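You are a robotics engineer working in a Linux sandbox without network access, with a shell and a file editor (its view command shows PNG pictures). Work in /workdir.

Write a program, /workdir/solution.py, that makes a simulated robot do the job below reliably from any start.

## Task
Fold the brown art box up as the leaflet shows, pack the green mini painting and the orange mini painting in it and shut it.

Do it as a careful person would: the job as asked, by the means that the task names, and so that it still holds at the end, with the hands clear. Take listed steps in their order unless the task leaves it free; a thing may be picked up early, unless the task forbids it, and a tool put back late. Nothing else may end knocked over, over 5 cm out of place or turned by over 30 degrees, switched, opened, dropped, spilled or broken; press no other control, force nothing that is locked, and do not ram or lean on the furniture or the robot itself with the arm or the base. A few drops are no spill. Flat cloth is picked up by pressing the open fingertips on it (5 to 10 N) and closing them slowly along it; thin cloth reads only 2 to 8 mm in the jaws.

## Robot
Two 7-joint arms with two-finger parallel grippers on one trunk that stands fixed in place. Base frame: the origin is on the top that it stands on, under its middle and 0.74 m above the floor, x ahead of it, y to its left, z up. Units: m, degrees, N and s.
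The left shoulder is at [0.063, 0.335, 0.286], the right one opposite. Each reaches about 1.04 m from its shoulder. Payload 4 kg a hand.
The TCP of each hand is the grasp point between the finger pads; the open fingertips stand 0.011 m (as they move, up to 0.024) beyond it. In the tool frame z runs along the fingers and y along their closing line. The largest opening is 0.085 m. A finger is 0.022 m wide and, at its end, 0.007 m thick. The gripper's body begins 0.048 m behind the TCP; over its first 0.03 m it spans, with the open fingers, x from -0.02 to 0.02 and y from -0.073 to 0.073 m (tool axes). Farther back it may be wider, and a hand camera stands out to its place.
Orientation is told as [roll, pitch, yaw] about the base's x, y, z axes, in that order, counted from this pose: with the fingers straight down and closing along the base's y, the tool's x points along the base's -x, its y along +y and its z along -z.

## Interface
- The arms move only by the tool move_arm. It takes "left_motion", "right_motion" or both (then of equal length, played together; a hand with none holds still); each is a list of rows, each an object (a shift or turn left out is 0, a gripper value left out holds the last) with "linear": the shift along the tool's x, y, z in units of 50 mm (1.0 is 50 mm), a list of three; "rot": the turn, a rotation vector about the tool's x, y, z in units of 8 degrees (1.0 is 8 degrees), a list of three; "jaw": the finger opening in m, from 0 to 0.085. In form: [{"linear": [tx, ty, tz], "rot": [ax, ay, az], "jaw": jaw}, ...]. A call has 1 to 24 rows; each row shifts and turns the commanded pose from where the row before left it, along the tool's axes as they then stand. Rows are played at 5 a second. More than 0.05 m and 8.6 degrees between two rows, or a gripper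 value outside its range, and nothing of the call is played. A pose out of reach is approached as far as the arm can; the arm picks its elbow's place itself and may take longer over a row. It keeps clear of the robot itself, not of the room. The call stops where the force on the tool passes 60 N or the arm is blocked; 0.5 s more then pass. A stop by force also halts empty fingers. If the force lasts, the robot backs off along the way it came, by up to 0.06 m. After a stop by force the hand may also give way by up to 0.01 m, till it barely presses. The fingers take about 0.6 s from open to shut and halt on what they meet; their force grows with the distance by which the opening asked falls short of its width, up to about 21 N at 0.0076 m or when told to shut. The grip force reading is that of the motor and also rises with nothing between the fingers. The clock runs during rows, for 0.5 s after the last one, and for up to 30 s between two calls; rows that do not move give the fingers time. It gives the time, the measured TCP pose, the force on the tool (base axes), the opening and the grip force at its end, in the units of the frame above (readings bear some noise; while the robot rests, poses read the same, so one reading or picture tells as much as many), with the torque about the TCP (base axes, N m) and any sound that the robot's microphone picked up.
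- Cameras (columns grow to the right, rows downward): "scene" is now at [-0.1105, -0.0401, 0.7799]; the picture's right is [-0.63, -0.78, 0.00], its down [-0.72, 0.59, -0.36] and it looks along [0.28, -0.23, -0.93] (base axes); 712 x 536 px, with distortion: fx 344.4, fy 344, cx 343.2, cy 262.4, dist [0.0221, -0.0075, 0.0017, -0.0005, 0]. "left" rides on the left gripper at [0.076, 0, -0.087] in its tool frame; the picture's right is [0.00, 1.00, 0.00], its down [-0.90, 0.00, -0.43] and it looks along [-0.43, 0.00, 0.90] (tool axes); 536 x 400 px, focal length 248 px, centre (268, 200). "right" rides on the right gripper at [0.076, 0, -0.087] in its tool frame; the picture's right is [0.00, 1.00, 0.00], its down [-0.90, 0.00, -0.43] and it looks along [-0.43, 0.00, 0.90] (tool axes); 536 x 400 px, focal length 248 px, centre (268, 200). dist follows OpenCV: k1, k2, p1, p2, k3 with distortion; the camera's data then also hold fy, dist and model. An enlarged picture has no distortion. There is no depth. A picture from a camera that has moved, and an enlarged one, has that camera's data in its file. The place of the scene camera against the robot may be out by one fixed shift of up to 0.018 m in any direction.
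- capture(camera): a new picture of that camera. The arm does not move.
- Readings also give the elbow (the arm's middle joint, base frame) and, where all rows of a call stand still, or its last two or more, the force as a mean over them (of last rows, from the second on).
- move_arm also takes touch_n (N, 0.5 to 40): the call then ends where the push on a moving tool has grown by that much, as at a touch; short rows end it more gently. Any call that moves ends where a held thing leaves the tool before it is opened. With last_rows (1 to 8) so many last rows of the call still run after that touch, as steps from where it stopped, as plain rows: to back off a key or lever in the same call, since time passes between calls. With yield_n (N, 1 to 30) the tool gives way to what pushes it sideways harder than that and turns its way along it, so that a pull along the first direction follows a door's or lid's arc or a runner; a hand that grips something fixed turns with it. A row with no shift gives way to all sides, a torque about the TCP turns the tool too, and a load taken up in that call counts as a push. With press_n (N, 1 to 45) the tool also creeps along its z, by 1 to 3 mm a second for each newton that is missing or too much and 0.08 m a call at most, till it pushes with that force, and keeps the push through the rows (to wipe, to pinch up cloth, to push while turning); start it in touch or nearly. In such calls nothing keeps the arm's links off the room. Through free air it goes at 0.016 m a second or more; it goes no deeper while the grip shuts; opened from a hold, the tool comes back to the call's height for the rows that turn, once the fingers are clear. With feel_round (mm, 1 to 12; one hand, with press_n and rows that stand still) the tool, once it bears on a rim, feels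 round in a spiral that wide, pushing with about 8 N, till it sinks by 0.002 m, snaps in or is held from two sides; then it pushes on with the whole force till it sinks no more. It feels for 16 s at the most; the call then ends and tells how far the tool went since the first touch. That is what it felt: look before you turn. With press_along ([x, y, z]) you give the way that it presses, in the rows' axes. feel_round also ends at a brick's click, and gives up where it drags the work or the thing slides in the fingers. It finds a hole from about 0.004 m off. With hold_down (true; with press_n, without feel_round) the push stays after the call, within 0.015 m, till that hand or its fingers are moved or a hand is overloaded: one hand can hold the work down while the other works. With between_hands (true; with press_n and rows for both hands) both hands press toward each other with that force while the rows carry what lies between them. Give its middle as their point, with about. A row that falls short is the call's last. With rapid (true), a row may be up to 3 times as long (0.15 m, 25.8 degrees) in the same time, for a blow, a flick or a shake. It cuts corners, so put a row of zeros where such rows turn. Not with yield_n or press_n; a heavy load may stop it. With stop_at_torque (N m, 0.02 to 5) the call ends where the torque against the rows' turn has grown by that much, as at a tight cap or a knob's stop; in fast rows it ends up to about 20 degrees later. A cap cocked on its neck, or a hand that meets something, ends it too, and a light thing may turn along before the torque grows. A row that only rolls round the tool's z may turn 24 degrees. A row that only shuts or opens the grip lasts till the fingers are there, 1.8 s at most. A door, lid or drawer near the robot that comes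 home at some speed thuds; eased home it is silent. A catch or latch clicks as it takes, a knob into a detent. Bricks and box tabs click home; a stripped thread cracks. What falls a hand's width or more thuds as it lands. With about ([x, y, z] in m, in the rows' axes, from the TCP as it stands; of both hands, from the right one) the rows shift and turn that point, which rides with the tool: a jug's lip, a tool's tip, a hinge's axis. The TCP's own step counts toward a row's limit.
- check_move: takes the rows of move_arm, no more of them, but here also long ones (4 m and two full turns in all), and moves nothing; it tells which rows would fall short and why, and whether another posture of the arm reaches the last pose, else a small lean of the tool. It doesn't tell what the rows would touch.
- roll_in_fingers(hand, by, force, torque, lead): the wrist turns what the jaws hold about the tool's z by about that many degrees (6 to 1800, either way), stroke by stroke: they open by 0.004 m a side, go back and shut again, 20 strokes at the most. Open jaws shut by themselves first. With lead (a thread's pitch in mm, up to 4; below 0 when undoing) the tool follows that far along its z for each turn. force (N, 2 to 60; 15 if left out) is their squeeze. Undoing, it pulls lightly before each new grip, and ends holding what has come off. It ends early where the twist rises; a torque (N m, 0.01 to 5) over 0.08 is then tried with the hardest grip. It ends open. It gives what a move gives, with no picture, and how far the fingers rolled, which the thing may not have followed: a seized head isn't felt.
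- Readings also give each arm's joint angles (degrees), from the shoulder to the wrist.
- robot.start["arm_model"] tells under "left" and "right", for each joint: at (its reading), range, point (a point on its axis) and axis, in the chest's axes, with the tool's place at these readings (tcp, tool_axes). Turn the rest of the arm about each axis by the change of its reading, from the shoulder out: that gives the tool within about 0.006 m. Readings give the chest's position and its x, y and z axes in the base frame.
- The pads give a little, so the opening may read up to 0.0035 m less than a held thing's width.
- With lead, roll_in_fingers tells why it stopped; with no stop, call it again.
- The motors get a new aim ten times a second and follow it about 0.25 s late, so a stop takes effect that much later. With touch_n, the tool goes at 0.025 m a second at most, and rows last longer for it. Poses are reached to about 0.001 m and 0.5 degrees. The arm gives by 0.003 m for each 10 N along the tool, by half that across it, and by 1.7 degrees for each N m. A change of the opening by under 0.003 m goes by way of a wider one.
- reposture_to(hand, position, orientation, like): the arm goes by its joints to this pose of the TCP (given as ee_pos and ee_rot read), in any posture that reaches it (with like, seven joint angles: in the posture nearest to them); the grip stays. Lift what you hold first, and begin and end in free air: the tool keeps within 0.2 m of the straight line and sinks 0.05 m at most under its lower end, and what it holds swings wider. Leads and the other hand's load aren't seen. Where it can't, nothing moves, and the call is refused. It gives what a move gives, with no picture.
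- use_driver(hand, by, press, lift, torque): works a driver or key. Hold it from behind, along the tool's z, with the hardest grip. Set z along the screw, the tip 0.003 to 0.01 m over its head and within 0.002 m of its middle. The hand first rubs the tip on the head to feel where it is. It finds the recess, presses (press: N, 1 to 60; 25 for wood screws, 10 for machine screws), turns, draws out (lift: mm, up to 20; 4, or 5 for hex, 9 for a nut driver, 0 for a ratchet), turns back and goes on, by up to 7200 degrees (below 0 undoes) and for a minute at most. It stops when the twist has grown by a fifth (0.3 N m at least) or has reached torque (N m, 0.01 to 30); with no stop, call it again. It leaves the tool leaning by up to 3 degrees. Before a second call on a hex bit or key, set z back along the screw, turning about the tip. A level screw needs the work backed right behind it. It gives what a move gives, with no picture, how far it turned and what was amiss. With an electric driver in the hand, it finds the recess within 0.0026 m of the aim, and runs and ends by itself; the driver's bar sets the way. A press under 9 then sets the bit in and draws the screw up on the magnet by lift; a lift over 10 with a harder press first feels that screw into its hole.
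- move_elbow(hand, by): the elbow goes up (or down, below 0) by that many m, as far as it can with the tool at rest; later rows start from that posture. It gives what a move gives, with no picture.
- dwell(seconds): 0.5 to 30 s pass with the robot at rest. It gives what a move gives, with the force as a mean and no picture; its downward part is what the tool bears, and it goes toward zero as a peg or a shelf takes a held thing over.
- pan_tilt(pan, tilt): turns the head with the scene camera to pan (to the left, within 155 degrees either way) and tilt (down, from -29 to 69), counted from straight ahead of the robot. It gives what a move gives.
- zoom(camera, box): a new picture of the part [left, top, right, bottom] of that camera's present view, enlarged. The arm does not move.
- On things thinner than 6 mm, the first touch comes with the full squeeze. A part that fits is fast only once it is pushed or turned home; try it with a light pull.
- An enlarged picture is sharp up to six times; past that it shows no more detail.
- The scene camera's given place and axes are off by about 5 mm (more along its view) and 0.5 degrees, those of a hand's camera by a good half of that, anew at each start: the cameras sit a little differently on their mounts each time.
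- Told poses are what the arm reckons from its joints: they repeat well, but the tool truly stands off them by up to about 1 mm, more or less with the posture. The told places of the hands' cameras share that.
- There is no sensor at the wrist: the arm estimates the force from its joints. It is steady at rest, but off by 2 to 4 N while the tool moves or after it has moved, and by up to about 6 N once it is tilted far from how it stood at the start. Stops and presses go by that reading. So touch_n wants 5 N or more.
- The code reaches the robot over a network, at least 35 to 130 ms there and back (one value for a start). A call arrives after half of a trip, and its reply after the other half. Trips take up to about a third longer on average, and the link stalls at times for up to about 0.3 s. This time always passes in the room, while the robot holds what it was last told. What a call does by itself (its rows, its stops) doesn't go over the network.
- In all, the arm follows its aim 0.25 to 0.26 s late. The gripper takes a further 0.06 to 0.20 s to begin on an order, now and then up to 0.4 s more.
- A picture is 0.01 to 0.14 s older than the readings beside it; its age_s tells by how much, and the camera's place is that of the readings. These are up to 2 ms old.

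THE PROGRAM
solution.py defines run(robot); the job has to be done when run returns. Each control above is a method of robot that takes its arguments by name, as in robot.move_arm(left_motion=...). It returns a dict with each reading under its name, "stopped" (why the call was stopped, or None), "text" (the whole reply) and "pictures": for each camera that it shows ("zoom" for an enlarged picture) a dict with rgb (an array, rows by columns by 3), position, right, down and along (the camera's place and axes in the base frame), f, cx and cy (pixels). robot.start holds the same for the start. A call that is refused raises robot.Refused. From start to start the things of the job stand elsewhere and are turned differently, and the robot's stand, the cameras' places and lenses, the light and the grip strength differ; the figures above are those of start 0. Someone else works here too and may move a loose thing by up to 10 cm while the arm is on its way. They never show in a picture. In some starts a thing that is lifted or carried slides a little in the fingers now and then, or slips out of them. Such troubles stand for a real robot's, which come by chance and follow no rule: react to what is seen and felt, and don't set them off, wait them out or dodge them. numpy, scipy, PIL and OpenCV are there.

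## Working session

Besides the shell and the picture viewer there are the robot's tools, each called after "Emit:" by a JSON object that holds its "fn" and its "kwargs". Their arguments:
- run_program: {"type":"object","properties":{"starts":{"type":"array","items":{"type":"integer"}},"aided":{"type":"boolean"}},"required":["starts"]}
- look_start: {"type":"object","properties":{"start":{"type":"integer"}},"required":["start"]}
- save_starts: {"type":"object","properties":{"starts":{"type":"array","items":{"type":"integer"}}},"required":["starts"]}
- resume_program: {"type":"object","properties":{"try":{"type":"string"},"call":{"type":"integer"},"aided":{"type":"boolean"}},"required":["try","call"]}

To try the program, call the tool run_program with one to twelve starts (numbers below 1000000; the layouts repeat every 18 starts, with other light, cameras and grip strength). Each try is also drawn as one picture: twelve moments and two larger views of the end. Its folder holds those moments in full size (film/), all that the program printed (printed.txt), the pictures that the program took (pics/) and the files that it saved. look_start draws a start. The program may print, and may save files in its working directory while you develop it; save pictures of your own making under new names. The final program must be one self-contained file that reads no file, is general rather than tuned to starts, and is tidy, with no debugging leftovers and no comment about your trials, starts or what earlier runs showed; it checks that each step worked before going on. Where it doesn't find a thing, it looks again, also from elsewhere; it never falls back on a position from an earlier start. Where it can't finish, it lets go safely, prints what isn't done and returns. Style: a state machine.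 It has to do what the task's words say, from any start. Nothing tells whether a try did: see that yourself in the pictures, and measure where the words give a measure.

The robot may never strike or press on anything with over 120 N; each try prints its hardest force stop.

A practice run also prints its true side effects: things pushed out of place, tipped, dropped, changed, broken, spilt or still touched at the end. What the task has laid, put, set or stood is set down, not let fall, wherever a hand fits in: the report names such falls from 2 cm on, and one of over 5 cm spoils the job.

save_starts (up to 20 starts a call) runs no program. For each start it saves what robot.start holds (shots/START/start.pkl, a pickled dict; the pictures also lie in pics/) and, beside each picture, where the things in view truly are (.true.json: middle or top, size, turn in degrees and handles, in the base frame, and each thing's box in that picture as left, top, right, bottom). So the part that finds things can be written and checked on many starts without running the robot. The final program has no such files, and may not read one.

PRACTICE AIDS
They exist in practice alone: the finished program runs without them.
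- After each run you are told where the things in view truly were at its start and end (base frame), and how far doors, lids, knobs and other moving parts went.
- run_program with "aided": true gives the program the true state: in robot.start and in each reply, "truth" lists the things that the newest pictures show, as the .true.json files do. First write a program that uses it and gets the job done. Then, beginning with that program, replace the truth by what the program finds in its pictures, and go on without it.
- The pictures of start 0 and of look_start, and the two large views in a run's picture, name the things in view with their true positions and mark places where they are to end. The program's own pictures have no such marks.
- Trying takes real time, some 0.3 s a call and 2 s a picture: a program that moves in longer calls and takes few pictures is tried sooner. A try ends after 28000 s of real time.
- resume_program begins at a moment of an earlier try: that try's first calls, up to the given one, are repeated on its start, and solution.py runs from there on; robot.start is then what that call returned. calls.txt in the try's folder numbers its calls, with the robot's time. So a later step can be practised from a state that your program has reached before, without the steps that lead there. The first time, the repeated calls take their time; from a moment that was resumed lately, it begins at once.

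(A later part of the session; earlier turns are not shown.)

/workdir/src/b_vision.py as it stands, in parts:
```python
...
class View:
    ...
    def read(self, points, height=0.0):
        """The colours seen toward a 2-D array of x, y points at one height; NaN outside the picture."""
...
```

```bash
cd /workdir && grep -n "lock_front" runs/054_start50/moves.txt | sed -n '1,52p' | sed 's/|| J.*//' | cut -c1-210; echo; sed -n '/tuck_ears/,/lock_front/p' runs/054_start50/log.txt | cut -c1-250;  sed -n '1,/tuck_ears/p' runs/054_start50/log.txt | cut -c1-250 | tail -14
```

```text
132:162 346 lock_front:1352>inspect:1584>inspect:677>look_down:634>fly:262>travel:239>_move:1629 | l [338.3  61.4 174. ] F[-0.2  0.9 -0.8] w0.0 | r [ 383.5 -188.3  230.1] F[-1.5  1.   0.5] w85.2 
133:164 351 lock_front:1355>curl_front:864>approach:762>stand_by:644>fly:262>travel:239>_move:1629 | l [338.5  59.7 173.6] F[-0.7  1.3 -0.2] w0.0 | r [ 419.8 -398.6  174.1] F[ 0.5 -0.1  0.3] w0.0 
134:165 354 lock_front:1355>curl_front:864>approach:765>travel:239>_move:1629 | l [ 330.2 -201.3   88.6] F[ 1.8  0.6 -0.7] w0.0 | r [ 419.7 -398.8  174. ] F[0.8 0.1 0.3] w0.0 
135:166 354 lock_front:1355>curl_front:864>approach:765>travel:244>_move:1629 | l [ 332.6 -202.1   89.7] F[ 1.   0.9 -1.2] w0.0 | r [ 419.6 -398.8  174. ] F[0.7 0.4 0.6] w0.0 
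136:167 357 lock_front:1355>curl_front:864>approach:766>travel:239>_move:1629 | l [ 332.6 -201.9   89.5] F[ 1.2  1.2 -1.8] w0.0 | r [ 580.  -209.7   59.2] F[-2.6 -0.6 -0.5] w0.0 
137:168 359 lock_front:1355>curl_front:865>press:771>_move:1629 | l [ 332.7 -202.4   28.8] F[-1.7  5.9 16. ] w0.0 | r [ 580.1 -209.8   59.7] F[-1.4  0.6 -0.1] w0.0 
138:169 360 lock_front:1355>curl_front:866>_move:1629 | l [ 332.8 -202.5   28.8] F[-1.8  5.8 15.7] w0.0 | r [ 580.  -210.2   -0.5] F[-1.1 -1.2  0.4] w0.0 
139:170 361 lock_front:1355>curl_front:867>_move:1629 | l [ 330.3 -203.8   28.9] F[-3.6  5.  16. ] w0.0 | r [ 547.7 -211.8   -1.5] F[11.  -0.6  0.1] w0.0 
140:171 366 lock_front:1355>curl_front:868>_move:1629 | l [ 330.8 -204.3   28.9] F[-3.6  4.8 15.2] w0.0 | r [ 454.1 -212.3   94.7] F[ 3.5 -1.2  0.4] w0.0 
141:172 368 lock_front:1355>curl_front:868>_move:1629 | l [ 330.8 -204.3   28.9] F[-3.7  4.8 15. ] w0.0 | r [ 440.6 -212.3   68.4] F[ 0.4 -2.6 18.2] w0.0 
142:173 372 lock_front:1355>curl_front:869>wait:159 | l [ 330.8 -204.3   28.9] F[-3.5  4.9 14.7] w0.0 | r [ 440.2 -212.3   68. ] F[ 0.  -2.  17.4] w0.0 
143:174 375 lock_front:1355>curl_front:870>_move:1629 | l [ 331.1 -204.4   28.9] F[-3.7  4.7 15.1] w0.0 | r [ 472.2 -196.5  142.6] F[-0.2  0.4 -1.2] w0.0 
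144:175 378 lock_front:1352>inspect:1584>inspect:675>withdraw:651>stand_by:644>fly:262>travel:239>_move:1629 | l [ 331.4 -204.7   29. ] F[-2.7  5.2 15. ] w0.0 | r [ 419.8 -398.4  174.4] F[ 1.   0.3 -0.1] w0.0 
145:176 381 lock_front:1352>inspect:1584>inspect:675>withdraw:651>stand_by:644>fly:262>travel:239>_move:1629 | l [339.1  59.5 174.3] F[ 0.4 -0.4 -0.9] w0.0 | r [ 419.9 -398.3  174.2] F[ 0.1  1.5 -0.8] w0.0 
146:177 385 lock_front:1352>inspect:1584>inspect:677>look_down:634>fly:262>travel:239>_move:1629 | l [339.2  59.2 174.1] F[-0.4 -0.2 -1.1] w0.0 | r [ 383.8 -188.7  229.9] F[-0.4  0.9  0.2] w85.2 
147:179 388 lock_front:1359>gather_front:882>approach:762>stand_by:644>fly:262>travel:239>_move:1629 | l [339.9  56.7 173.8] F[-0.7  1.3 -0.9] w0.0 | r [ 420.3 -400.7  174.2] F[-0.8  0.8 -0.4] w0.0 
148:180 391 lock_front:1359>gather_front:882>approach:765>travel:239>_move:1629 | l [ 331.3 -203.9   89.7] F[ 1.3  0.8 -0.9] w0.0 | r [ 420.2 -400.8  174.2] F[ 1.3  0.7 -0.2] w0.0 
149:181 393 lock_front:1359>gather_front:882>approach:766>travel:239>_move:1629 | l [ 331.3 -203.8   89.7] F[ 1.6  0.8 -0.7] w0.0 | r [ 495.1 -197.9   81.7] F[-1.7 -0.2 -0.7] w85.2 
150:182 395 lock_front:1359>gather_front:883>press:771>_move:1629 | l [ 331.7 -204.7   28.9] F[-2.6  4.4 15.5] w0.0 | r [ 495.3 -198.    82.3] F[-0.7 -0.8 -0.2] w85.2 
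151:183 396 lock_front:1359>gather_front:884>_move:1629 | l [ 331.7 -204.8   28.9] F[-2.6  4.5 15.8] w0.0 | r [ 465.4 -199.    55.5] F[-0.9 -0.2 -1.8] w85.2 
152:184 397 lock_front:1359>gather_front:885>_move:1629 | l [ 331.8 -205.    28.9] F[-2.7  4.3 15.7] w0.0 | r [ 430.5 -199.8   78.1] F[ 1.2 -0.9 -0.9] w85.2 
153:185 398 lock_front:1359>gather_front:887>_move:1629 | l [ 331.8 -205.1   28.9] F[-2.2  4.  15.7] w0.0 | r [ 443.9 -199.5   74.1] F[-1.2  0.   1.1] w60.5 
154:186 400 lock_front:1359>gather_front:887>_move:1629 | l [ 331.7 -205.2   29. ] F[-2.   3.8 14.9] w0.0 | r [ 453.6 -199.6   69.1] F[ 3.  -0.6 -0.6] w52.8 
155:187 401 lock_front:1359>gather_front:887>_move:1629 | l [ 331.7 -205.4   29.1] F[-1.6  3.2 15.3] w0.0 | r [ 456.1 -199.8   66.7] F[ 5.9 -0.6 10.2] w52.3 
156:188 402 lock_front:1359>gather_front:887>_move:1629 | l [ 331.6 -205.5   29.1] F[-1.7  3.3 15.3] w0.0 | r [ 458.3 -199.6   59.5] F[11.9 -1.2 13.8] w52.3 
157:189 403 lock_front:1359>gather_front:887>_move:1629 | l [ 328.9 -206.5   29. ] F[-3.   3.5 15.3] w0.0 | r [ 456.3 -200.5   54.5] F[10.9 -1.6  4.2] w48.7 
158:190 404 lock_front:1359>gather_front:887>_move:1629 | l [ 328.8 -206.5   29. ] F[-3.1  3.2 15. ] w0.0 | r [ 451.9 -200.6   53.9] F[ 7.5 -1.1  8.6] w48.0 
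159:191 405 lock_front:1359>gather_front:887>_move:1629 | l [ 328.8 -206.5   29. ] F[-3.   3.4 14.8] w0.0 | r [ 447.7 -200.8   52.7] F[ 3.6 -2.4  9. ] w47.5 
160:192 407 lock_front:1359>gather_front:887>_move:1629 | l [ 328.9 -206.6   29. ] F[-3.   3.4 15.3] w0.0 | r [ 443.2 -200.8   51.1] F[-1.3 -2.4  9.9] w39.1 
161:193 408 lock_front:1359>gather_front:887>_move:1629 | l [ 329.  -206.6   29. ] F[-2.9  3.  15.3] w0.0 | r [ 439.  -200.7   50.6] F[-3.4 -3.8 13.3] w37.7 
162:194 409 lock_front:1359>gather_front:887>_move:1629 | l [ 329.1 -206.6   28.9] F[-2.5  3.3 15.3] w0.0 | r [ 437.5 -200.8   47.8] F[-2.4 -2.9 12.5] w39.6 
163:195 411 lock_front:1359>gather_front:890>_move:1629 | l [ 329.4 -206.6   29. ] F[-2.5  3.4 15.1] w0.0 | r [ 436.7 -200.8   46.2] F[-6.5 -1.8 16.1] w40.3 
164:196 412 lock_front:1359>gather_front:890>_move:1629 | l [ 330.3 -206.7   28.8] F[-1.5  2.8 14.4] w0.0 | r [ 437.  -200.6   44.7] F[-7.6 -1.5 15.4] w40.8 
165:197 413 lock_front:1359>gather_front:890>_move:1629 | l [ 331.6 -206.7   28.8] F[-0.7  2.8 13.6] w0.0 | r [ 437.8 -200.6   44.4] F[-8.5 -1.6 15.9] w41.3 
166:198 414 lock_front:1359>gather_front:890>_move:1629 | l [ 332.1 -206.6   28.8] F[ 0.1  2.8 13.5] w0.0 | r [ 440.2 -200.5   45.2] F[-9.1 -1.2 12. ] w41.3 
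167:199 415 lock_front:1359>gather_front:890>_move:1629 | l [ 332.2 -206.3   28.9] F[ 0.   2.8 14.2] w0.0 | r [ 442.  -200.5   45.7] F[-7.1 -3.6 11.6] w41.3 
168:200 416 lock_front:1359>gather_front:890>_move:1629 | l [ 332.3 -206.3   28.9] F[ 0.1  3.  14.4] w0.0 | r [ 443.4 -200.6   46.3] F[-6.5 -4.7 10.5] w41.3 
169:201 417 lock_front:1359>gather_front:890>_move:1629 | l [ 332.3 -206.3   28.9] F[ 0.1  2.6 13.9] w0.0 | r [ 444.9 -200.3   46.3] F[-4.6 -3.1  9.8] w41.3 
170:202 418 lock_front:1359>gather_front:890>_move:1629 | l [ 332.3 -206.3   28.9] F[ 0.2  3.  14.1] w0.0 | r [ 444.4 -200.3   46.3] F[-2.7 -2.2  9. ] w41.3 
171:203 419 lock_front:1359>gather_front:890>_move:1629 | l [ 332.4 -206.3   28.9] F[ 0.4  2.9 13.3] w0.0 | r [ 443.  -200.3   45.4] F[-4.9 -2.5 12.8] w41.3 
172:204 420 lock_front:1359>gather_front:890>_move:1629 | l [ 332.5 -206.3   28.9] F[ 0.   2.9 13.7] w0.0 | r [ 444.2 -200.3   45.7] F[-4.6 -4.8 11.1] w41.3 
173:205 421 lock_front:1359>gather_front:891>_move:1629 | l [ 332.5 -206.3   28.9] F[-0.2  3.1 14.2] w0.0 | r [ 444.3 -200.3   45.7] F[-4.  -4.4  5.2] w41.3 
174:206 422 lock_front:1360>click_tabs:895>_move:1629 | l [ 332.5 -206.3   28.9] F[-0.3  3.  14.5] w0.0 | r [ 444.4 -200.3   45.7] F[-5.1 -3.   5.9] w41.3 
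175:207 423 lock_front:1360>click_tabs:896>pinch_front:906>_move:1629 | l [ 332.6 -206.3   28.9] F[-0.1  2.8 13.8] w0.0 | r [ 444.4 -200.3   45.7] F[-2.7 -2.5  3.2] w41.3 
184:216 445 lock_front:1352>inspect:1584>inspect:677>look_down:634>fly:262>travel:239>_move:1629 | l [399.4 379.3 260.3] F[-0.4  0.  -0.5] w85.2 | r [ 382.4 -191.2  230.6] F[ 0.6 -1.6 -0.5] w85.2 
185:218 451 lock_front:1359>gather_front:882>approach:762>stand_by:644>fly:262>travel:239>_move:1629 | l [339.   55.6 172.4] F[ 1.5  2.3 -1. ] w0.0 | r [ 420.2 -404.8  174. ] F[-1.5  0.9  0.5] w0.0 
186:219 453 lock_front:1359>gather_front:882>approach:765>travel:239>_move:1629 | l [ 331.8 -205.1   86.3] F[ 2.1  0.  -2.6] w0.0 | r [ 420.1 -404.8  173.9] F[-1.2  1.1 -0.1] w0.0 
187:220 454 lock_front:1359>gather_front:882>approach:765>travel:244>_move:1629 | l [ 331.7 -206.3   89.7] F[ 0.8  1.4 -2.7] w0.0 | r [ 420.2 -404.8  174. ] F[-0.7  0.1 -0.1] w0.0 
188:221 457 lock_front:1359>gather_front:882>approach:766>travel:239>_move:1629 | l [ 331.8 -206.1   89.5] F[ 0.6  1.2 -1.7] w0.0 | r [ 497.2 -201.7   81.5] F[-1.   0.3  1.5] w85.2 
189:222 458 lock_front:1359>gather_front:882>approach:766>travel:244>_move:1629 | l [ 331.8 -206.2   89.4] F[ 0.7  1.  -1.7] w0.0 | r [ 495.2 -200.2   83.3] F[-1.1 -1.8 -0.1] w85.2 
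190:223 460 lock_front:1359>gather_front:883>press:771>_move:1629 | l [ 332.6 -207.1   29. ] F[-0.7  6.5 16.4] w0.0 | r [ 495.2 -200.3   83.2] F[-1.  -1.3 -0.5] w85.2 
191:224 461 lock_front:1359>gather_front:884>_move:1629 | l [ 332.6 -207.2   29. ] F[-0.6  6.  16.1] w0.0 | r [ 465.4 -201.4   56.9] F[-2.2  1.  -0.5] w85.2 

tuck_ears call 124 t 251
   saw 382.3,-197.1,1.5 right front ear=-21 right back ear=-22 | true rbe=-19 rfe=-19 rs=86 lbe=-13 lfe=-13 ls=85 box 381,-197,2 t0 g(168,-586,8,52,t0) o(288,-607,8,-14,t0)
tuck_ears call 139 t 291
   saw 383.0,-197.3,1.5 right front ear=90 right back ear=89 | true rbe=92 rfe=88 rs=87 lbe=-13 lfe=-13 ls=85 box 382,-198,1 t0 g(168,-586,8,52,t0) o(288,-607,8,-14,t0)
tuck_ears call 143 t 299
   saw 382.1,-197.4,1.4 left front ear=-15 left back ear=-15 | true rbe=92 rfe=88 rs=87 lbe=-13 lfe=-13 ls=85 box 382,-198,1 t0 g(168,-586,8,52,t0) o(288,-607,8,-14,t0)
tuck_ears call 157 t 337
   saw 383.4,-199.0,1.3 left front ear=88 left back ear=88 | true rbe=92 rfe=88 rs=87 lbe=88 lfe=90 ls=86 box 382,-198,1 t0 g(168,-586,8,52,t0) o(288,-607,8,-14,t0)
tuck_ears call 161 t 344
lock_front call 161 t 344
   saw 379.5,-197.4,1.9 | true rs=1 box 378,-196,2 t0 g(168,-586,8,52,t0) o(288,-607,8,-14,t0)
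calibrate_left call 74 t 146
   saw 378.4,-196.0,1.8 | true rs=1 box 378,-196,2 t0 g(168,-586,8,52,t0) o(288,-607,8,-14,t0)
   bias [0.9 0.9 0. ] [ 2.8 -2.2 -2.2  0.2 -0.1 -0.1]
raise_sides call 85 t 176
   saw 379.5,-197.4,1.9 left side=0 | true rs=1 box 378,-196,2 t0 g(168,-586,8,52,t0) o(288,-607,8,-14,t0)
raise_sides call 100 t 206
   saw 380.4,-199.4,1.9 left side=89 | true rs=1 lbe=-13 lfe=-13 ls=85 box 380,-198,2 t0 g(168,-586,8,52,t0) o(288,-607,8,-14,t0)
raise_sides call 104 t 213
   saw 380.7,-198.3,2.1 right side=21 | true rs=1 lbe=-13 lfe=-13 ls=85 box 380,-198,2 t0 g(168,-586,8,52,t0) o(288,-607,8,-14,t0)
raise_sides call 119 t 243
   saw 382.1,-197.4,1.6 right side=87 | true rbe=-19 rfe=-19 rs=86 lbe=-13 lfe=-13 ls=85 box 381,-197,2 t0 g(168,-586,8,52,t0) o(288,-607,8,-14,t0)
raise_sides call 124 t 251
tuck_ears call 124 t 251
```

```bash
cd /workdir && grep -n "lock_front" runs/054_start32/moves.txt | sed -n '1,52p' | sed 's/|| J.*//' | cut -c1-210; sed -n '/lock_front/,/move_forward/p' runs/054_start32/log.txt | cut -c1-250; ls runs/054_start50/film runs/054_start50/pics | head -80 | tr '\n' ' '
```

```text
127:156 336 lock_front:1352>inspect:1584>inspect:677>look_down:634>fly:262>travel:239>_move:1629 | l [339.9  56.7 173.7] F[-0.7 -0.4  1.4] w0.0 | r [ 379.3 -194.   230.2] F[ 0.3 -2.   0.5] w85.1 
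128:158 342 lock_front:1355>curl_front:864>approach:762>stand_by:644>fly:262>travel:239>_move:1629 | l [340.   56.8 173.5] F[-3.   0.7 -0.8] w0.0 | r [ 420.  -404.5  172.7] F[0.4 0.3 0.6] w0.0 
129:159 344 lock_front:1355>curl_front:864>approach:765>travel:239>_move:1629 | l [ 328.  -203.7   89.2] F[-2.9 -0.1 -0.2] w0.0 | r [ 419.9 -404.6  172.6] F[ 0.4 -0.3  0.2] w0.0 
130:160 347 lock_front:1355>curl_front:864>approach:766>travel:239>_move:1629 | l [ 328.3 -203.3   88.9] F[-1.9 -0.1  0. ] w0.0 | r [ 575.8 -215.5   59.3] F[-0.9  0.4 -1.7] w0.0 
131:161 349 lock_front:1355>curl_front:865>press:771>_move:1629 | l [ 328.4 -205.1   28.9] F[-4.8  4.4 15.3] w0.0 | r [ 576.  -215.3   59. ] F[-0.9  0.  -0.7] w0.0 
132:162 350 lock_front:1355>curl_front:866>_move:1629 | l [ 328.5 -205.2   28.9] F[-4.8  4.2 15.7] w0.0 | r [ 576.3 -216.2   -1.4] F[-0.5 -0.2 -0.8] w0.0 
133:163 351 lock_front:1355>curl_front:867>_move:1629 | l [ 325.8 -206.5   28.9] F[-7.2  3.7 15.5] w0.0 | r [ 543.4 -217.8   -2. ] F[ 9.7 -2.4 -1. ] w0.0 
134:164 357 lock_front:1355>curl_front:868>_move:1629 | l [ 326.3 -207.    28.9] F[-5.6  2.4 14.5] w0.0 | r [ 450.3 -218.    94.2] F[4.1 0.2 0.2] w0.0 
135:165 359 lock_front:1355>curl_front:868>_move:1629 | l [ 326.3 -207.    28.9] F[-5.8  2.4 14.1] w0.0 | r [ 436.7 -217.9   68.6] F[ 3.1 -4.1 16.5] w0.0 
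136:166 362 lock_front:1355>curl_front:869>wait:159 | l [ 326.3 -207.    28.9] F[-5.7  2.4 14.3] w0.0 | r [ 436.6 -217.8   68.2] F[ 3.2 -3.8 16.8] w0.0 
137:167 365 lock_front:1355>curl_front:870>_move:1629 | l [ 326.8 -207.2   28.9] F[-5.7  2.  14.5] w0.0 | r [ 468.6 -203.   142.4] F[ 0.9 -1.2 -1. ] w0.0 
138:168 367 lock_front:1352>inspect:1584>inspect:675>withdraw:651>stand_by:644>fly:262>travel:239>_move:1629 | l [ 327.  -207.3   28.9] F[-5.7  1.6 14.2] w0.0 | r [ 419.4 -404.7  172.6] F[1.8 0.5 0.2] w0.0 
139:169 370 lock_front:1352>inspect:1584>inspect:675>withdraw:651>stand_by:644>fly:262>travel:239>_move:1629 | l [339.3  56.8 173.9] F[-3.1 -0.6  1.8] w0.0 | r [ 419.8 -404.4  172.5] F[1.5 0.2 0.2] w0.0 
140:170 374 lock_front:1352>inspect:1584>inspect:677>look_down:634>fly:262>travel:239>_move:1629 | l [339.8  56.9 173.4] F[-3.1 -0.8  0.7] w0.0 | r [ 380.9 -194.7  230. ] F[ 0.7 -1.7 -0.9] w85.1 
141:171 375 lock_front:1352>inspect:1584>inspect:677>look_down:634>fly:262>travel:244>_move:1629 | l [339.9  56.7 173.3] F[-3.  -0.5  0.6] w0.0 | r [ 378.5 -194.6  230.8] F[ 0.6 -1.4 -0.3] w85.1 
142:173 378 lock_front:1359>gather_front:882>approach:762>stand_by:644>fly:262>travel:239>_move:1629 | l [340.   53.2 173.4] F[-2.8  0.2 -0.6] w0.0 | r [ 420.8 -407.   174.8] F[ 1.1 -2.4 -0.1] w0.0 
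143:174 381 lock_front:1359>gather_front:882>approach:765>travel:239>_move:1629 | l [ 327.4 -207.5   89. ] F[-3.9  0.2 -0.3] w0.0 | r [ 420.7 -406.9  174.2] F[ 0.5 -1.9  0.1] w0.0 
144:175 383 lock_front:1359>gather_front:882>approach:766>travel:239>_move:1629 | l [ 327.6 -207.    89.2] F[-3.8  0.6  0.1] w0.0 | r [ 490.5 -204.3   83. ] F[-0.2 -0.4  0.1] w85.1 
145:176 385 lock_front:1359>gather_front:883>press:771>_move:1629 | l [ 327.7 -207.9   28.9] F[-4.9  4.4 18.1] w0.0 | r [ 490.7 -204.2   83.2] F[-0.5 -1.  -0.9] w85.1 
146:177 386 lock_front:1359>gather_front:884>_move:1629 | l [ 327.8 -208.1   28.9] F[-5.   4.4 17.9] w0.0 | r [ 460.3 -206.    55.7] F[ 0.1 -0.9 -2. ] w85.1 
147:178 388 lock_front:1359>gather_front:885>_move:1629 | l [ 327.8 -208.4   28.9] F[-5.   4.5 18.4] w0.0 | r [ 426.3 -206.2   78.1] F[ 3.6 -0.7 -2.8] w85.1 
148:179 389 lock_front:1359>gather_front:887>_move:1629 | l [ 327.8 -208.5   28.8] F[-4.9  4.2 18. ] w0.0 | r [ 439.5 -206.4   74.2] F[ 1.  -0.7  0.6] w60.7 
149:180 390 lock_front:1359>gather_front:887>_move:1629 | l [ 327.8 -208.6   28.8] F[-4.8  4.2 18.2] w0.0 | r [ 446.8 -205.9   70.2] F[ 0.7 -1.2  0.3] w44.9 
150:181 391 lock_front:1359>gather_front:887>_move:1629 | l [ 327.9 -208.6   28.8] F[-4.6  4.3 18.1] w0.0 | r [ 446.4 -206.    61.3] F[ 2.1 -1.5  2. ] w44.9 
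151:182 393 lock_front:1359>gather_front:887>_move:1629 | l [ 327.9 -208.7   28.8] F[-4.6  4.4 17.9] w0.0 | r [ 445.6 -206.2   52.5] F[ 1.8 -1.1  0.2] w46.9 
152:183 394 lock_front:1359>gather_front:887>_move:1629 | l [ 327.4 -208.6   29.3] F[-2.3  0.9  2.4] w0.0 | r [ 444.4 -206.3   52.4] F[ 1.1 -0.9 -0.6] w42.5 
153:184 395 lock_front:1359>gather_front:887>_move:1629 | l [ 327.6 -208.7   28.8] F[-5.4  2.7 17.6] w0.0 | r [ 444.2 -206.    52.4] F[ 1.7 -2.3  0.3] w42.5 
154:185 397 lock_front:1359>gather_front:887>_move:1629 | l [ 327.7 -208.7   28.8] F[-5.5  2.6 17.2] w0.0 | r [ 442.7 -205.9   50.3] F[ 0.4 -1.8  0.9] w38.1 
155:186 398 lock_front:1359>gather_front:887>_move:1629 | l [ 327.6 -208.4   29.6] F[-2.9 -0.3  2. ] w0.0 | r [ 440.  -206.2   49.7] F[ 0.2 -1.5  1.9] w34.3 
156:187 399 lock_front:1359>gather_front:887>_move:1629 | l [ 327.5 -208.4   28.8] F[-5.3  4.  18.2] w0.0 | r [ 440.3 -206.2   49.8] F[ 0.1 -1.5  2.2] w34.3 
157:188 401 lock_front:1359>gather_front:887>_move:1629 | l [ 327.7 -208.7   28.8] F[-4.7  3.2 18. ] w0.0 | r [ 436.9 -206.3   47.7] F[-1.7 -1.8  1.4] w32.3 
158:189 402 lock_front:1359>gather_front:887>_move:1629 | l [ 327.8 -208.8   28.8] F[-4.5  3.  18.2] w0.0 | r [ 437.4 -206.3   47.1] F[ 2.  -2.3  2.2] w24.9 
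159:190 404 lock_front:1359>gather_front:887>_move:1629 | l [ 327.8 -208.8   28.8] F[-4.4  2.7 17.9] w0.0 | r [ 434.2 -206.1   45.3] F[ 1.8 -0.4  3.8] w24.4 
160:191 405 lock_front:1359>gather_front:890>_move:1629 | l [ 327.9 -208.9   28.8] F[-4.7  2.8 18.6] w0.0 | r [ 435.  -206.2   41. ] F[-1.9 -1.4  2.9] w23.1 
161:192 407 lock_front:1359>gather_front:890>_move:1629 | l [ 328.1 -209.1   28.9] F[-4.   2.1 17.6] w0.0 | r [ 434.1 -206.4   41.6] F[-6.4 -1.9  6.2] w23.5 
162:193 408 lock_front:1359>gather_front:890>_move:1629 | l [ 329.2 -209.4   28.9] F[-3.   0.4 16.1] w0.0 | r [ 436.5 -206.6   42.7] F[-4.7 -3.4  8. ] w20.5 
163:194 409 lock_front:1359>gather_front:890>_move:1629 | l [ 329.3 -209.4   28.9] F[-3.5  0.5 16.7] w0.0 | r [ 441.3 -206.3   43.9] F[2.2 0.2 4.3] w10.8 
164:195 410 lock_front:1359>gather_front:890>_move:1629 | l [ 329.3 -209.5   28.9] F[-3.6  0.5 16.2] w0.0 | r [ 441.8 -206.4   43.8] F[ 1.2 -0.8  4. ] w9.9 
165:196 411 lock_front:1359>gather_front:890>_move:1629 | l [ 329.3 -209.5   28.9] F[-3.6  0.6 16.7] w0.0 | r [ 442.9 -206.4   43.7] F[ 0.6 -2.6  1.8] w9.2 
166:197 412 lock_front:1359>gather_front:890>_move:1629 | l [ 329.3 -209.5   29. ] F[-3.4  0.6 16.4] w0.0 | r [ 443.5 -206.5   43.7] F[ 2.5 -1.4  2.1] w9.7 
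167:198 413 lock_front:1359>gather_front:890>_move:1629 | l [ 329.3 -209.5   28.9] F[-3.6  0.4 16.2] w0.0 | r [ 442.8 -206.4   43.6] F[ 2.2 -1.5  1.7] w9.2 
168:199 414 lock_front:1359>gather_front:890>_move:1629 | l [ 329.3 -209.5   28.9] F[-3.8  0.2 16.4] w0.0 | r [ 441.9 -206.5   43.5] F[ 1.1 -2.1  4.1] w9.7 
169:200 416 lock_front:1359>gather_front:890>_move:1629 | l [ 329.2 -209.6   28.9] F[-3.8  0.4 16.2] w0.0 | r [ 442.8 -206.4   43.6] F[ 2.5 -2.1  0.9] w9.2 
170:201 417 lock_front:1359>gather_front:891>_move:1629 | l [ 329.2 -209.6   28.9] F[-4.   0.4 16.3] w0.0 | r [ 441.9 -205.8   43.5] F[ 1.1 -0.7 -0.6] w29.7 
171:202 418 lock_front:1360>click_tabs:895>_move:1629 | l [ 329.2 -209.6   28.9] F[-4.   0.5 16.2] w0.0 | r [ 441.9 -205.8   43.5] F[ 1.1 -0.6 -0.6] w29.7 
172:203 419 lock_front:1360>click_tabs:896>pinch_front:906>_move:1629 | l [ 329.2 -209.6   28.9] F[-3.9 -0.1 16.4] w0.0 | r [ 442.5 -205.7   44.8] F[ 3.5 -1.   0.1] w9.7 
173:204 422 lock_front:1360>click_tabs:897>_move:1629 | l [ 329.2 -209.7   29. ] F[-3.9  0.  16.5] w0.0 | r [ 442.6 -205.8   44.6] F[-3.7 -2.3 26.3] w9.7 
174:205 423 lock_front:1360>click_tabs:898>_move:1629 | l [ 329.1 -209.8   29. ] F[-4.1 -0.4 16.3] w0.0 | r [ 442.5 -206.2   44.7] F[ 3.2  0.5 -0.3] w9.7 
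175:206 424 lock_front:1360>click_tabs:899>_move:1629 | l [ 329.1 -209.9   28.9] F[-4.  -0.5 16.2] w0.0 | r [ 442.1 -206.2   45.2] F[-0.1 -0.9 -0.3] w25.3 
176:207 425 lock_front:1360>click_tabs:900>_move:1629 | l [ 329.1 -209.9   28.9] F[-4.  -0.5 16. ] w0.0 | r [ 442.1 -206.4   83.1] F[ 1.1  0.8 -0.6] w25.3 
177:208 426 lock_front:1360>click_tabs:901>_move:1629 | l [ 329.1 -209.9   28.9] F[-3.9 -0.7 16. ] w0.0 | r [ 440.8 -206.4   84.3] F[ 1.8  0.4 -0.6] w0.0 
178:209 427 lock_front:1360>click_tabs:902>_move:1629 | l [ 329.1 -209.9   29. ] F[-3.9 -0.6 16. ] w0.0 | r [ 440.1 -206.7   73.2] F[0.5 0.4 0.1] w0.0 
lock_front call 155 t 335
   saw 379.1,-204.1,1.2 front wall=0 | true rbe=91 rfe=84 rs=86 lbe=92 lfe=86 ls=86 box 378,-203,1 t0 g(168,-586,8,52,t0) o(271,-601,8,-13,t0)
lock_front call 167 t 365
   saw 378.3,-207.4,1.2 front wall=53 | true fw=51 iw=2 rbe=91 rfe=84 rs=86 lbe=92 lfe=86 ls=86 wt=55 box 377,-206,1 t0 g(168,-586,8,52,t0) o(271,-601,8,-13,t0)
   stopped stopped in row 3 (right hand): the held thing left the tool; the commanded pose is now the lock_front:1359>gather_front:887>_move:1629
   stopped stopped in row 3 (right hand): the held thing left the tool; the commanded pose is now the lock_front:1359>gather_front:887>_move:1629
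   heard click, click lock_front:1360>click_tabs:903>_move:1629
lock_front call 210 t 428
   saw 378.9,-209.9,1.3 front wall=92 | true fw=89 iw=97 rbe=91 rfe=90 rs=89 lbe=92 lfe=90 ls=89 wt=82 box 378,-208,1 t0 g(168,-586,8,52,t0) o(271,-601,8,-13,t0)
move_forward call 214 t 436
runs/054_start50/film: 00_0s.png 01_14s.png 02_65s.png 03_91s.png 04_117s.png 05_165s.png 06_208s.png 07_293s.png 08_366s.png 09_457s.png 10_628s.png 11_668s.png  runs/054_start50/pics: 000_left.json 000_left.png 000_right.json 000_right.png 000_scene.json 000_scene.png 003_scene.json 003_scene.png 005_right.json 005_right.png 008_right.json 008_right.png 009_scene.json 009_scene.png 010_scene.json 010_scene.png 012_right.json 012_right.png 013_scene.json 013_scene.png 016_right.json 016_right.png 023_right.json 023_right.png 039_right.json 039_right.png 046_right.json 046_right.png 054_right.json 054_right.png 063_right.json 063_right.png 070_right.json 070_right.png 078_right.json 078_right.png 085_right.json 085_right.png 092_right.json 092_right.png 097_left.json 097_left.png 101_left.json 101_left.png 106_right.json 106_right.png 108_right.json 108_right.png 128_right.json 128_right.png 130_right.json 130_right.png 151_right.json 151_right.png 153_right.json 153_right.png 173_right.json 173_right.png 175_right.json 175_right.png 194_right.json 194_right.png 196_right.json 196_right.png 212_right.json 
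```

```bash
cd /workdir && grep -n "lock_front" runs/054_start50/moves.txt | sed -n '52,86p' | sed 's/|| J.*//; s/| l \[[^]]*\] F\[[^]]*\] w0.0//' | cut -c1-210; python3 - <<'P'
import glob,re,numpy as np
rows=[]
for d in sorted(glob.glob('runs/04[5-9]_*')+glob.glob('runs/05*_*')):
    try: L=open(d+'/moves.txt').read().split('\n')
    except: continue
    S=[l for l in L if re.search(r'gather_front:\d+(>_move:\d+)? ',l)]
    if len(S)>20:
        print(d[5:], ' '.join(re.findall(r' w([\d.]+)',l)[1] for l in S[2:24]))
P
```

```text
191:224 461 lock_front:1359>gather_front:884>_move:1629  | r [ 465.4 -201.4   56.9] F[-2.2  1.  -0.5] w85.2 
192:225 462 lock_front:1359>gather_front:885>_move:1629  | r [ 430.4 -202.2   78.6] F[ 1.  -1.3 -2.7] w85.2 
193:226 463 lock_front:1359>gather_front:887>_move:1629  | r [ 444.  -201.4   74.9] F[0.1 0.4 0.7] w60.5 
194:227 464 lock_front:1359>gather_front:887>_move:1629  | r [ 451.4 -201.6   70.8] F[-0.7 -0.7 -1.1] w44.9 
195:228 465 lock_front:1359>gather_front:887>_move:1629  | r [ 451.4 -201.6   62.6] F[1.7 0.1 1.6] w44.9 
196:229 466 lock_front:1359>gather_front:887>_move:1629  | r [ 451.5 -202.    53.2] F[0.3 0.6 3. ] w46.3 
197:230 468 lock_front:1359>gather_front:887>_move:1629  | r [ 448.4 -202.    51.6] F[ 1.1  0.3 -2.3] w42.7 
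198:231 469 lock_front:1359>gather_front:887>_move:1629  | r [ 446.9 -201.9   50.7] F[-0.2  0.6 -0.6] w38.4 
199:232 470 lock_front:1359>gather_front:887>_move:1629  | r [ 445.  -201.9   49.1] F[ 0.7  1.7 -1.7] w34.1 
200:233 472 lock_front:1359>gather_front:887>_move:1629  | r [ 443.  -202.2   47.5] F[ 2.  -1.3  0.9] w31.7 
201:234 473 lock_front:1359>gather_front:887>_move:1629  | r [ 441.4 -201.9   46.4] F[2.3 0.3 0. ] w27.1 
202:235 474 lock_front:1359>gather_front:887>_move:1629  | r [ 439.3 -201.9   45. ] F[-1.5  0.9 -0.3] w24.7 
203:236 475 lock_front:1359>gather_front:890>_move:1629  | r [ 441.  -201.9   43.4] F[-0.7 -1.8  3.9] w21.1 
204:237 476 lock_front:1359>gather_front:890>_move:1629  | r [ 442.1 -202.2   42.1] F[-0.8  1.7  1.5] w18.7 
205:238 477 lock_front:1359>gather_front:890>_move:1629  | r [ 443.5 -202.3   42.5] F[-0.8  0.9  2.6] w12.7 
206:239 478 lock_front:1359>gather_front:890>_move:1629  | r [ 444.5 -202.2   43. ] F[0.9 0.  1.5] w10.8 
207:240 480 lock_front:1359>gather_front:890>_move:1629  | r [ 445.4 -202.3   43.1] F[ 1.6 -2.1  2.7] w9.6 
208:241 481 lock_front:1359>gather_front:890>_move:1629  | r [ 446.  -202.4   43.1] F[1.3 0.9 1.3] w9.1 
209:242 482 lock_front:1359>gather_front:890>_move:1629  | r [ 446.6 -202.3   43.3] F[-0.2 -2.9 -0.7] w9.6 
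210:243 483 lock_front:1359>gather_front:890>_move:1629  | r [ 446.1 -202.2   43.2] F[-0.1 -1.1 -0.5] w9.1 
211:244 484 lock_front:1359>gather_front:890>_move:1629  | r [ 445.4 -202.    43.1] F[-2.1 -2.6  0.1] w9.6 
212:245 485 lock_front:1359>gather_front:890>_move:1629  | r [ 446.3 -201.8   43.1] F[-0.4 -1.7 -0.5] w9.1 
213:246 486 lock_front:1359>gather_front:891>_move:1629  | r [ 446.1 -201.6   44.9] F[-1.  -0.7  1.8] w30.7 
214:247 487 lock_front:1360>click_tabs:895>_move:1629  | r [ 445.8 -201.6   45.1] F[-1.1 -1.5  0.8] w30.7 
215:248 488 lock_front:1360>click_tabs:896>pinch_front:906>_move:1629  | r [ 446.4 -201.7   45.6] F[-0.5 -1.3 -0.1] w9.1 
216:249 490 lock_front:1360>click_tabs:897>_move:1629  | r [ 446.7 -201.8   44.2] F[-6.4 -1.1 25.2] w9.1 
217:250 491 lock_front:1360>click_tabs:898>_move:1629  | r [ 446.4 -202.    45.4] F[1.9 0.7 0.9] w9.1 
218:251 492 lock_front:1360>click_tabs:899>_move:1629  | r [ 446.1 -202.    46.3] F[-3.  -2.9  2.2] w25.2 
219:252 493 lock_front:1360>click_tabs:900>_move:1629  | r [ 445.6 -202.2   83.8] F[-0.1 -0.4 -1. ] w25.2 
220:253 494 lock_front:1360>click_tabs:901>_move:1629  | r [ 445.1 -201.5   84.9] F[-0.2 -1.1  0.2] w0.0 
221:254 495 lock_front:1360>click_tabs:902>_move:1629  | r [ 444.8 -201.8   73.6] F[-1.4 -0.5  2. ] w0.0 
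222:255 496 lock_front:1360>click_tabs:903>_move:1629  | r [ 446.1 -201.8   69.2] F[-2.9 -2.3 17.3] w0.0 
223:256 499 lock_front:1352>inspect:1584>inspect:675>withdraw:651>stand_by:644>fly:262>travel:239>_move:1629  | r [ 418.9 -404.1  175.2] F[-0.1 -1.   0.2] w0.0 
224:257 502 lock_front:1352>inspect:1584>inspect:675>withdraw:651>stand_by:644>fly:262>travel:239>_move:1629  | r [ 419.7 -403.2  174.9] F[-2.1 -0.4  0.5] w0.0 
225:258 504 lock_front:1352>inspect:1584>inspect:677>look_down:634>fly:262>travel:239>_move:1629  | r [ 382.4 -194.7  231.3] F[0.6 0.7 0.8] w85.2 
045_start2 60.3 44.8 44.8 46.2 41.4 38.1 34.0 31.1 31.4 28.1 24.8 22.6 23.3 20.4 14.4 10.0 9.2 9.6 9.2 10.0 9.6 29.6
049_start0 60.7 44.6 45.5 58.4 41.9 42.9 38.3 34.3 31.7 28.1 25.7 22.4 24.1 24.1 20.5 18.2 15.2 13.9 14.5 14.5 12.5 31.4
049_start8 60.9 44.4 45.5 46.9 42.0 38.5 34.3 31.8 28.3 25.2 22.7 24.5 24.1 20.6 18.9 16.4 15.7 16.1 15.7 12.9 30.1
050_start15 60.4 44.5 44.5 46.4 42.4 38.4 34.4 31.9 27.2 24.9 22.4 23.6 18.8 10.8 9.7 9.1 9.7 9.1 9.7 9.1 29.6
051_start21 60.8 44.3 45.6 46.7 42.1 38.3 34.3 32.4 32.1 27.5 24.3 22.7 24.3 23.2 17.5 14.0 11.9 10.5 9.2 10.0 9.7 30.0
051_start22 60.8 43.9 45.7 46.4 42.5 36.4 34.6 32.8 25.6 25.2 25.6 22.3 24.1 22.7 15.5 10.1 9.4 9.7 9.4 10.1 9.4 29.5
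051_start23 60.3 44.8 44.8 46.2 42.9 38.1 34.0 31.1 28.1 23.3 21.8 23.7 22.6 16.6 9.6 9.2 10.0 9.2 9.6 9.6 29.6
051_start24 60.5 44.8 44.8 46.5 42.0 38.1 34.4 31.9 27.7 26.3 24.4 24.9 22.1 22.7 20.7 15.7 10.1 9.2 9.5 9.2 10.1 9.2
051_start27 60.4 44.8 44.8 46.8 42.0 38.4 34.0 31.6 27.6 25.6 22.4 24.0 22.0 16.4 10.0 9.2 10.0 9.2 10.0 9.6 30.4
051_start28 60.8 44.0 47.6 47.2 42.4 42.4 38.4 34.8 31.2 27.6 24.4 22.0 22.8 20.8 10.8 10.0 9.2 9.6 9.2 9.6 9.2 29.6
053_start19 60.5 44.9 44.9 46.8 42.4 38.7 35.6 34.5 32.0 27.6 24.1 22.4 23.1 22.0 16.0 10.0 9.6 10.0 9.2 9.6 9.6 29.6
053_start25 60.5 44.8 44.8 46.7 45.1 42.4 36.8 34.4 31.2 28.0 24.3 23.2 24.3 20.3 10.9 9.9 9.1 9.6 9.1 9.6 9.1 29.6
053_start29 60.7 44.0 46.0 46.0 42.5 38.7 34.3 31.9 27.5 27.9 24.9 22.4 24.0 23.1 20.0 16.7 14.7 14.1 14.1 14.1 12.1 30.4
053_start30 60.8 44.8 44.8 46.5 42.3 38.4 33.6 31.6 26.0 24.1 22.1 23.2 20.4 11.2 10.1 9.5 10.1 9.5 10.1 9.5 29.7
053_start31 60.8 45.0 45.0 46.8 41.8 38.1 34.4 31.9 27.9 25.1 22.3 23.9 22.9 16.4 9.9 9.6 9.9 9.6 9.9 9.6 30.1
053_start32 60.7 44.9 44.9 45.5 45.5 42.9 38.1 35.2 30.4 29.9 26.4 27.3 24.9 23.1 23.1 24.0 22.9 11.2 9.9 9.2 9.7 9.2
053_start33 60.4 44.8 44.8 46.7 42.4 38.8 34.0 31.5 27.6 22.8 22.8 23.2 23.2 19.6 11.2 10.1 9.1 9.7 9.1 9.7 9.1 30.8
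053_start34 60.8 44.8 44.8 47.4 40.6 38.1 38.1 32.6 33.9 33.3 28.2 28.2 25.0 35.5 24.3 23.0 16.3 9.9 9.3 9.6 9.3 9.9
053_start35 60.3 44.4 44.7 46.4 41.5 41.5 38.0 33.9 31.6 26.4 24.1 22.3 23.5 21.2 13.9 9.6 9.3 9.6 9.3 9.6 9.3 29.6
054_start19 60.8 44.9 44.9 43.9 42.8 40.8 38.4 33.5 34.8 30.8 30.8 27.6 27.6 25.2 25.6 22.4 23.1 19.6 12.7 10.0 9.2 9.6
054_start32 60.7 44.9 44.9 46.9 42.5 42.5 38.1 34.3 34.3 32.3 24.9 24.4 23.1 23.5 20.5 10.8 9.9 9.2 9.7 9.2 9.7 9.2
054_start33 60.4 44.8 44.8 46.7 42.0 42.0 38.4 34.8 29.3 26.8 23.9 22.0 22.0 22.0 22.4 18.8 11.2 9.7 9.1 9.7 9.1 9.7
054_start36 60.3 44.8 44.8 46.2 42.2 38.1 34.4 31.4 27.8 24.8 21.5 22.9 18.9 10.7 10.0 9.6 9.6 9.2 10.0 9.6 29.6
054_start37 60.8 44.0 45.6 46.0 42.8 38.0 38.0 34.4 31.6 29.2 22.8 22.8 22.8 24.0 20.4 10.8 10.0 9.2 9.6 9.2 10.0 9.2
054_start38 60.9 43.9 45.6 46.9 41.5 42.2 38.1 34.7 31.3 27.9 25.2 25.2 22.4 24.1 21.1 15.6 10.9 9.2 9.5 9.2 9.9 9.5
054_start50 60.5 52.8 52.3 52.3 48.7 48.0 47.5 39.1 37.7 39.6 40.3 40.8 41.3 41.3 41.3 41.3 41.3 41.3 41.3 41.3 41.3 85.2
054_start51 60.3 44.7 44.7 46.3 42.4 36.4 33.5 30.7 29.9 26.0 25.2 25.2 21.6 23.1 15.6 10.9 9.6 9.1 9.9 9.1 9.6 9.1
054_start54 60.8 44.0 44.4 45.2 42.4 38.4 34.0 34.0 31.2 30.8 27.6 24.8 22.8 24.4 23.2 18.8 14.0 9.2 10.0 9.2 9.6 9.6
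```

View /workdir/runs/054_start50/film/10_628s.png

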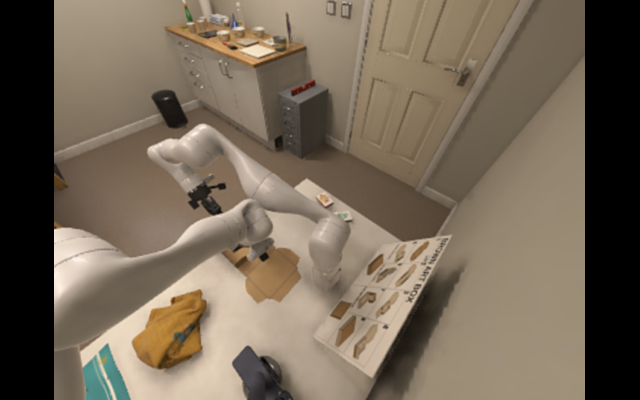

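```bash
cd /workdir && for d in runs/049_* runs/05[134]_*; do n=${d##*start}; echo "$((n%18)) ${d#runs/} $(grep -o 'edges [-0-9. ]*' $d/log.txt)"; done | sort -n | column -c 200; ls dev; cat dev/dry.py | head -60
```

```text
bt.py
build.sh
chk.py
dry.py
ed.py
fake.py
hook_shutfail.py
kin.py
lg.sh
lib0.py
lib1.py
maps.py
mk.sh
mont.py
ov.py
pic.py
pq.py
pr.sh
pt.py
run.sh
sm.sh
vt.py
"dry run of the whole job without physics or vision"
import sys,pickle,traceback,time; sys.path.insert(0,'/workdir/dev')
import chk, numpy as np, maps
from lib0 import rpy2R,R2rpy,Rot
import glob
src=''.join(open(f).read() for f in sorted(glob.glob('/workdir/src/[a-f]_*.py')))
open('/tmp/dry_solution.py','w').write(src)
sys.path.insert(0,'/tmp'); import dry_solution as S
class Refused(Exception): pass
class Fake:
    Refused=Refused
    def __init__(s,start):
        s.start=pickle.load(open(f'/workdir/shots/{start}/start.pkl','rb')); s.start['text']=''
        s.P={h:[np.array(s.start[h+'_ee_pos']),rpy2R(s.start[h+'_ee_rot']),0.085] for h in('left','right')}
        s.q={h:np.radians(s.start[h+'_joint angles']) for h in s.P}; s.t=0; s.n=0; s.job=None
    def reply(s):
        r={'stopped':None,'text':'','time_s':s.t,'pictures':s.start['pictures'],'heard':'click, click'}
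        for h in s.P:
            r[h+'_ee_pos']=list(s.P[h][0]); r[h+'_ee_rot']=list(R2rpy(s.P[h][1])); r[h+'_wrist_force']=[0,0,0]; r[h+'_grip_width']=s.P[h][2]
            r[h+'_joint angles']=list(np.degrees(s.q[h]))
        return r
    def step(s,P,w):
        p,R,j=P; return [p+R@np.array(w.get('linear',[0,0,0]))*0.05,R@Rot.from_rotvec(np.radians(np.array(w.get('rot',[0,0,0]))*8)).as_matrix(),w.get('jaw',j)]
    def check_move(s,**kw):
        (k,rows),=kw.items(); h=k.split('_')[0]; P=s.P[h]; q=s.q[h]
        for w in rows:
            P=s.step(P,w); q,e,_=chk.ARM[h].ik(P[0],P[1],q,n=30); d=np.degrees(q)
            if e>0.002 or d[3]>145 or abs(d[5])>117: return {'text':'short'}
        return {'text':''}
    def move_arm(s,left_motion=None,right_motion=None,**kw):
        M={'left':left_motion,'right':right_motion}; n=len(left_motion or right_motion); G=[];Q={h:[] for h in M};E={h:0 for h in M};F=[];C=[]
        for i in range(n):
            for h in M:
                if M[h]:
                    assert np.linalg.norm(M[h][i]['linear'])<=1.0001 and np.linalg.norm(M[h][i]['rot'])<=8.6/8
                    s.P[h]=s.step(s.P[h],M[h][i])
            if i%3 and i<n-1: continue
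            for h in M:
                if M[h] or h not in s.__dict__.setdefault('PP',{}):
                    q,e,P=chk.ARM[h].ik(s.P[h][0],s.P[h][1],s.q[h],n=14); s.q[h]=s.q[h]+(q-s.q[h]+np.pi)%(2*np.pi)-np.pi; E[h]=max(E[h],e); s.__dict__.setdefault('PP',{})[h]=P
                Q[h].append(np.degrees(s.q[h]))
                if s.job is not None and M[h]:
                    pose=S.Pose(s.P[h][0]*1000,s.P[h][1],s.P[h][2]*1000)
                    C.append(S.hand_gap(pose,np.r_[S.at_heights(s.job.clutter,[45]),S.at_heights(s.job.posts,range(10,340,30))]))
            G.append(chk.gap(s.P['left'],s.P['right']) if np.linalg.norm(s.P['left'][0]-s.P['right'][0])<0.42 else 99)
            PP=s.PP; F.append(min(chk.seg(PP['left'][a],PP['left'][b],PP['right'][c],PP['right'][d]) for a,b in((3,5),(5,6)) for c,d in((3,5),(5,6)))*1000-100)
        s.t+=0.2*n+0.6; s.n+=1
        fr=[f for f in traceback.extract_stack() if 'dry_solution' in f.filename and f.name not in('move','go','travel')]
        o=f"  {s.n:3d} {'>'.join(f.name for f in fr[-3:])}:{fr[-1].lineno} gap {min(G):.0f} arms {min(F):.0f} obst {min(C or [99]):.0f}"; bad=min(G)<8 or min(F)<15 or min(C or [99])<4
        for h in M:
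            q=np.array(Q[h]); b=M[h] and (E[h]>0.003 or q[:,3].max()>144 or q[:,3].min()<12 or abs(q[:,5]).max()>115 or abs(q[:,6]).max()>171)
            if b: o+=f" | {h[0]} e{E[h]*1000:.0f} j4 {q[:,3].min():.0f}..{q[:,3].max():.0f} j6 {q[:,5].min():.0f}..{q[:,5].max():.0f} j7 {q[:,6].min():.0f}..{q[:,6].max():.0f}"
            bad|=bool(b)
        if bad: print(o,*[f'{h[0]}{np.round(s.P[h][0]*1000)}' for h in M])
        return s.reply()
    def dwell(s,seconds): s.t+=seconds; return s.reply()
    def capture(s,camera): return s.reply()
def tf(t): return S.Frame(t['centre'][0]*1000,t['centre'][1]*1000,t['yaw']-90)
def dry(start,stop='done'):
    T=maps.truth(start); R=Fake(start); job=S.Job(R); R.job=jobbash: column: command not found
```

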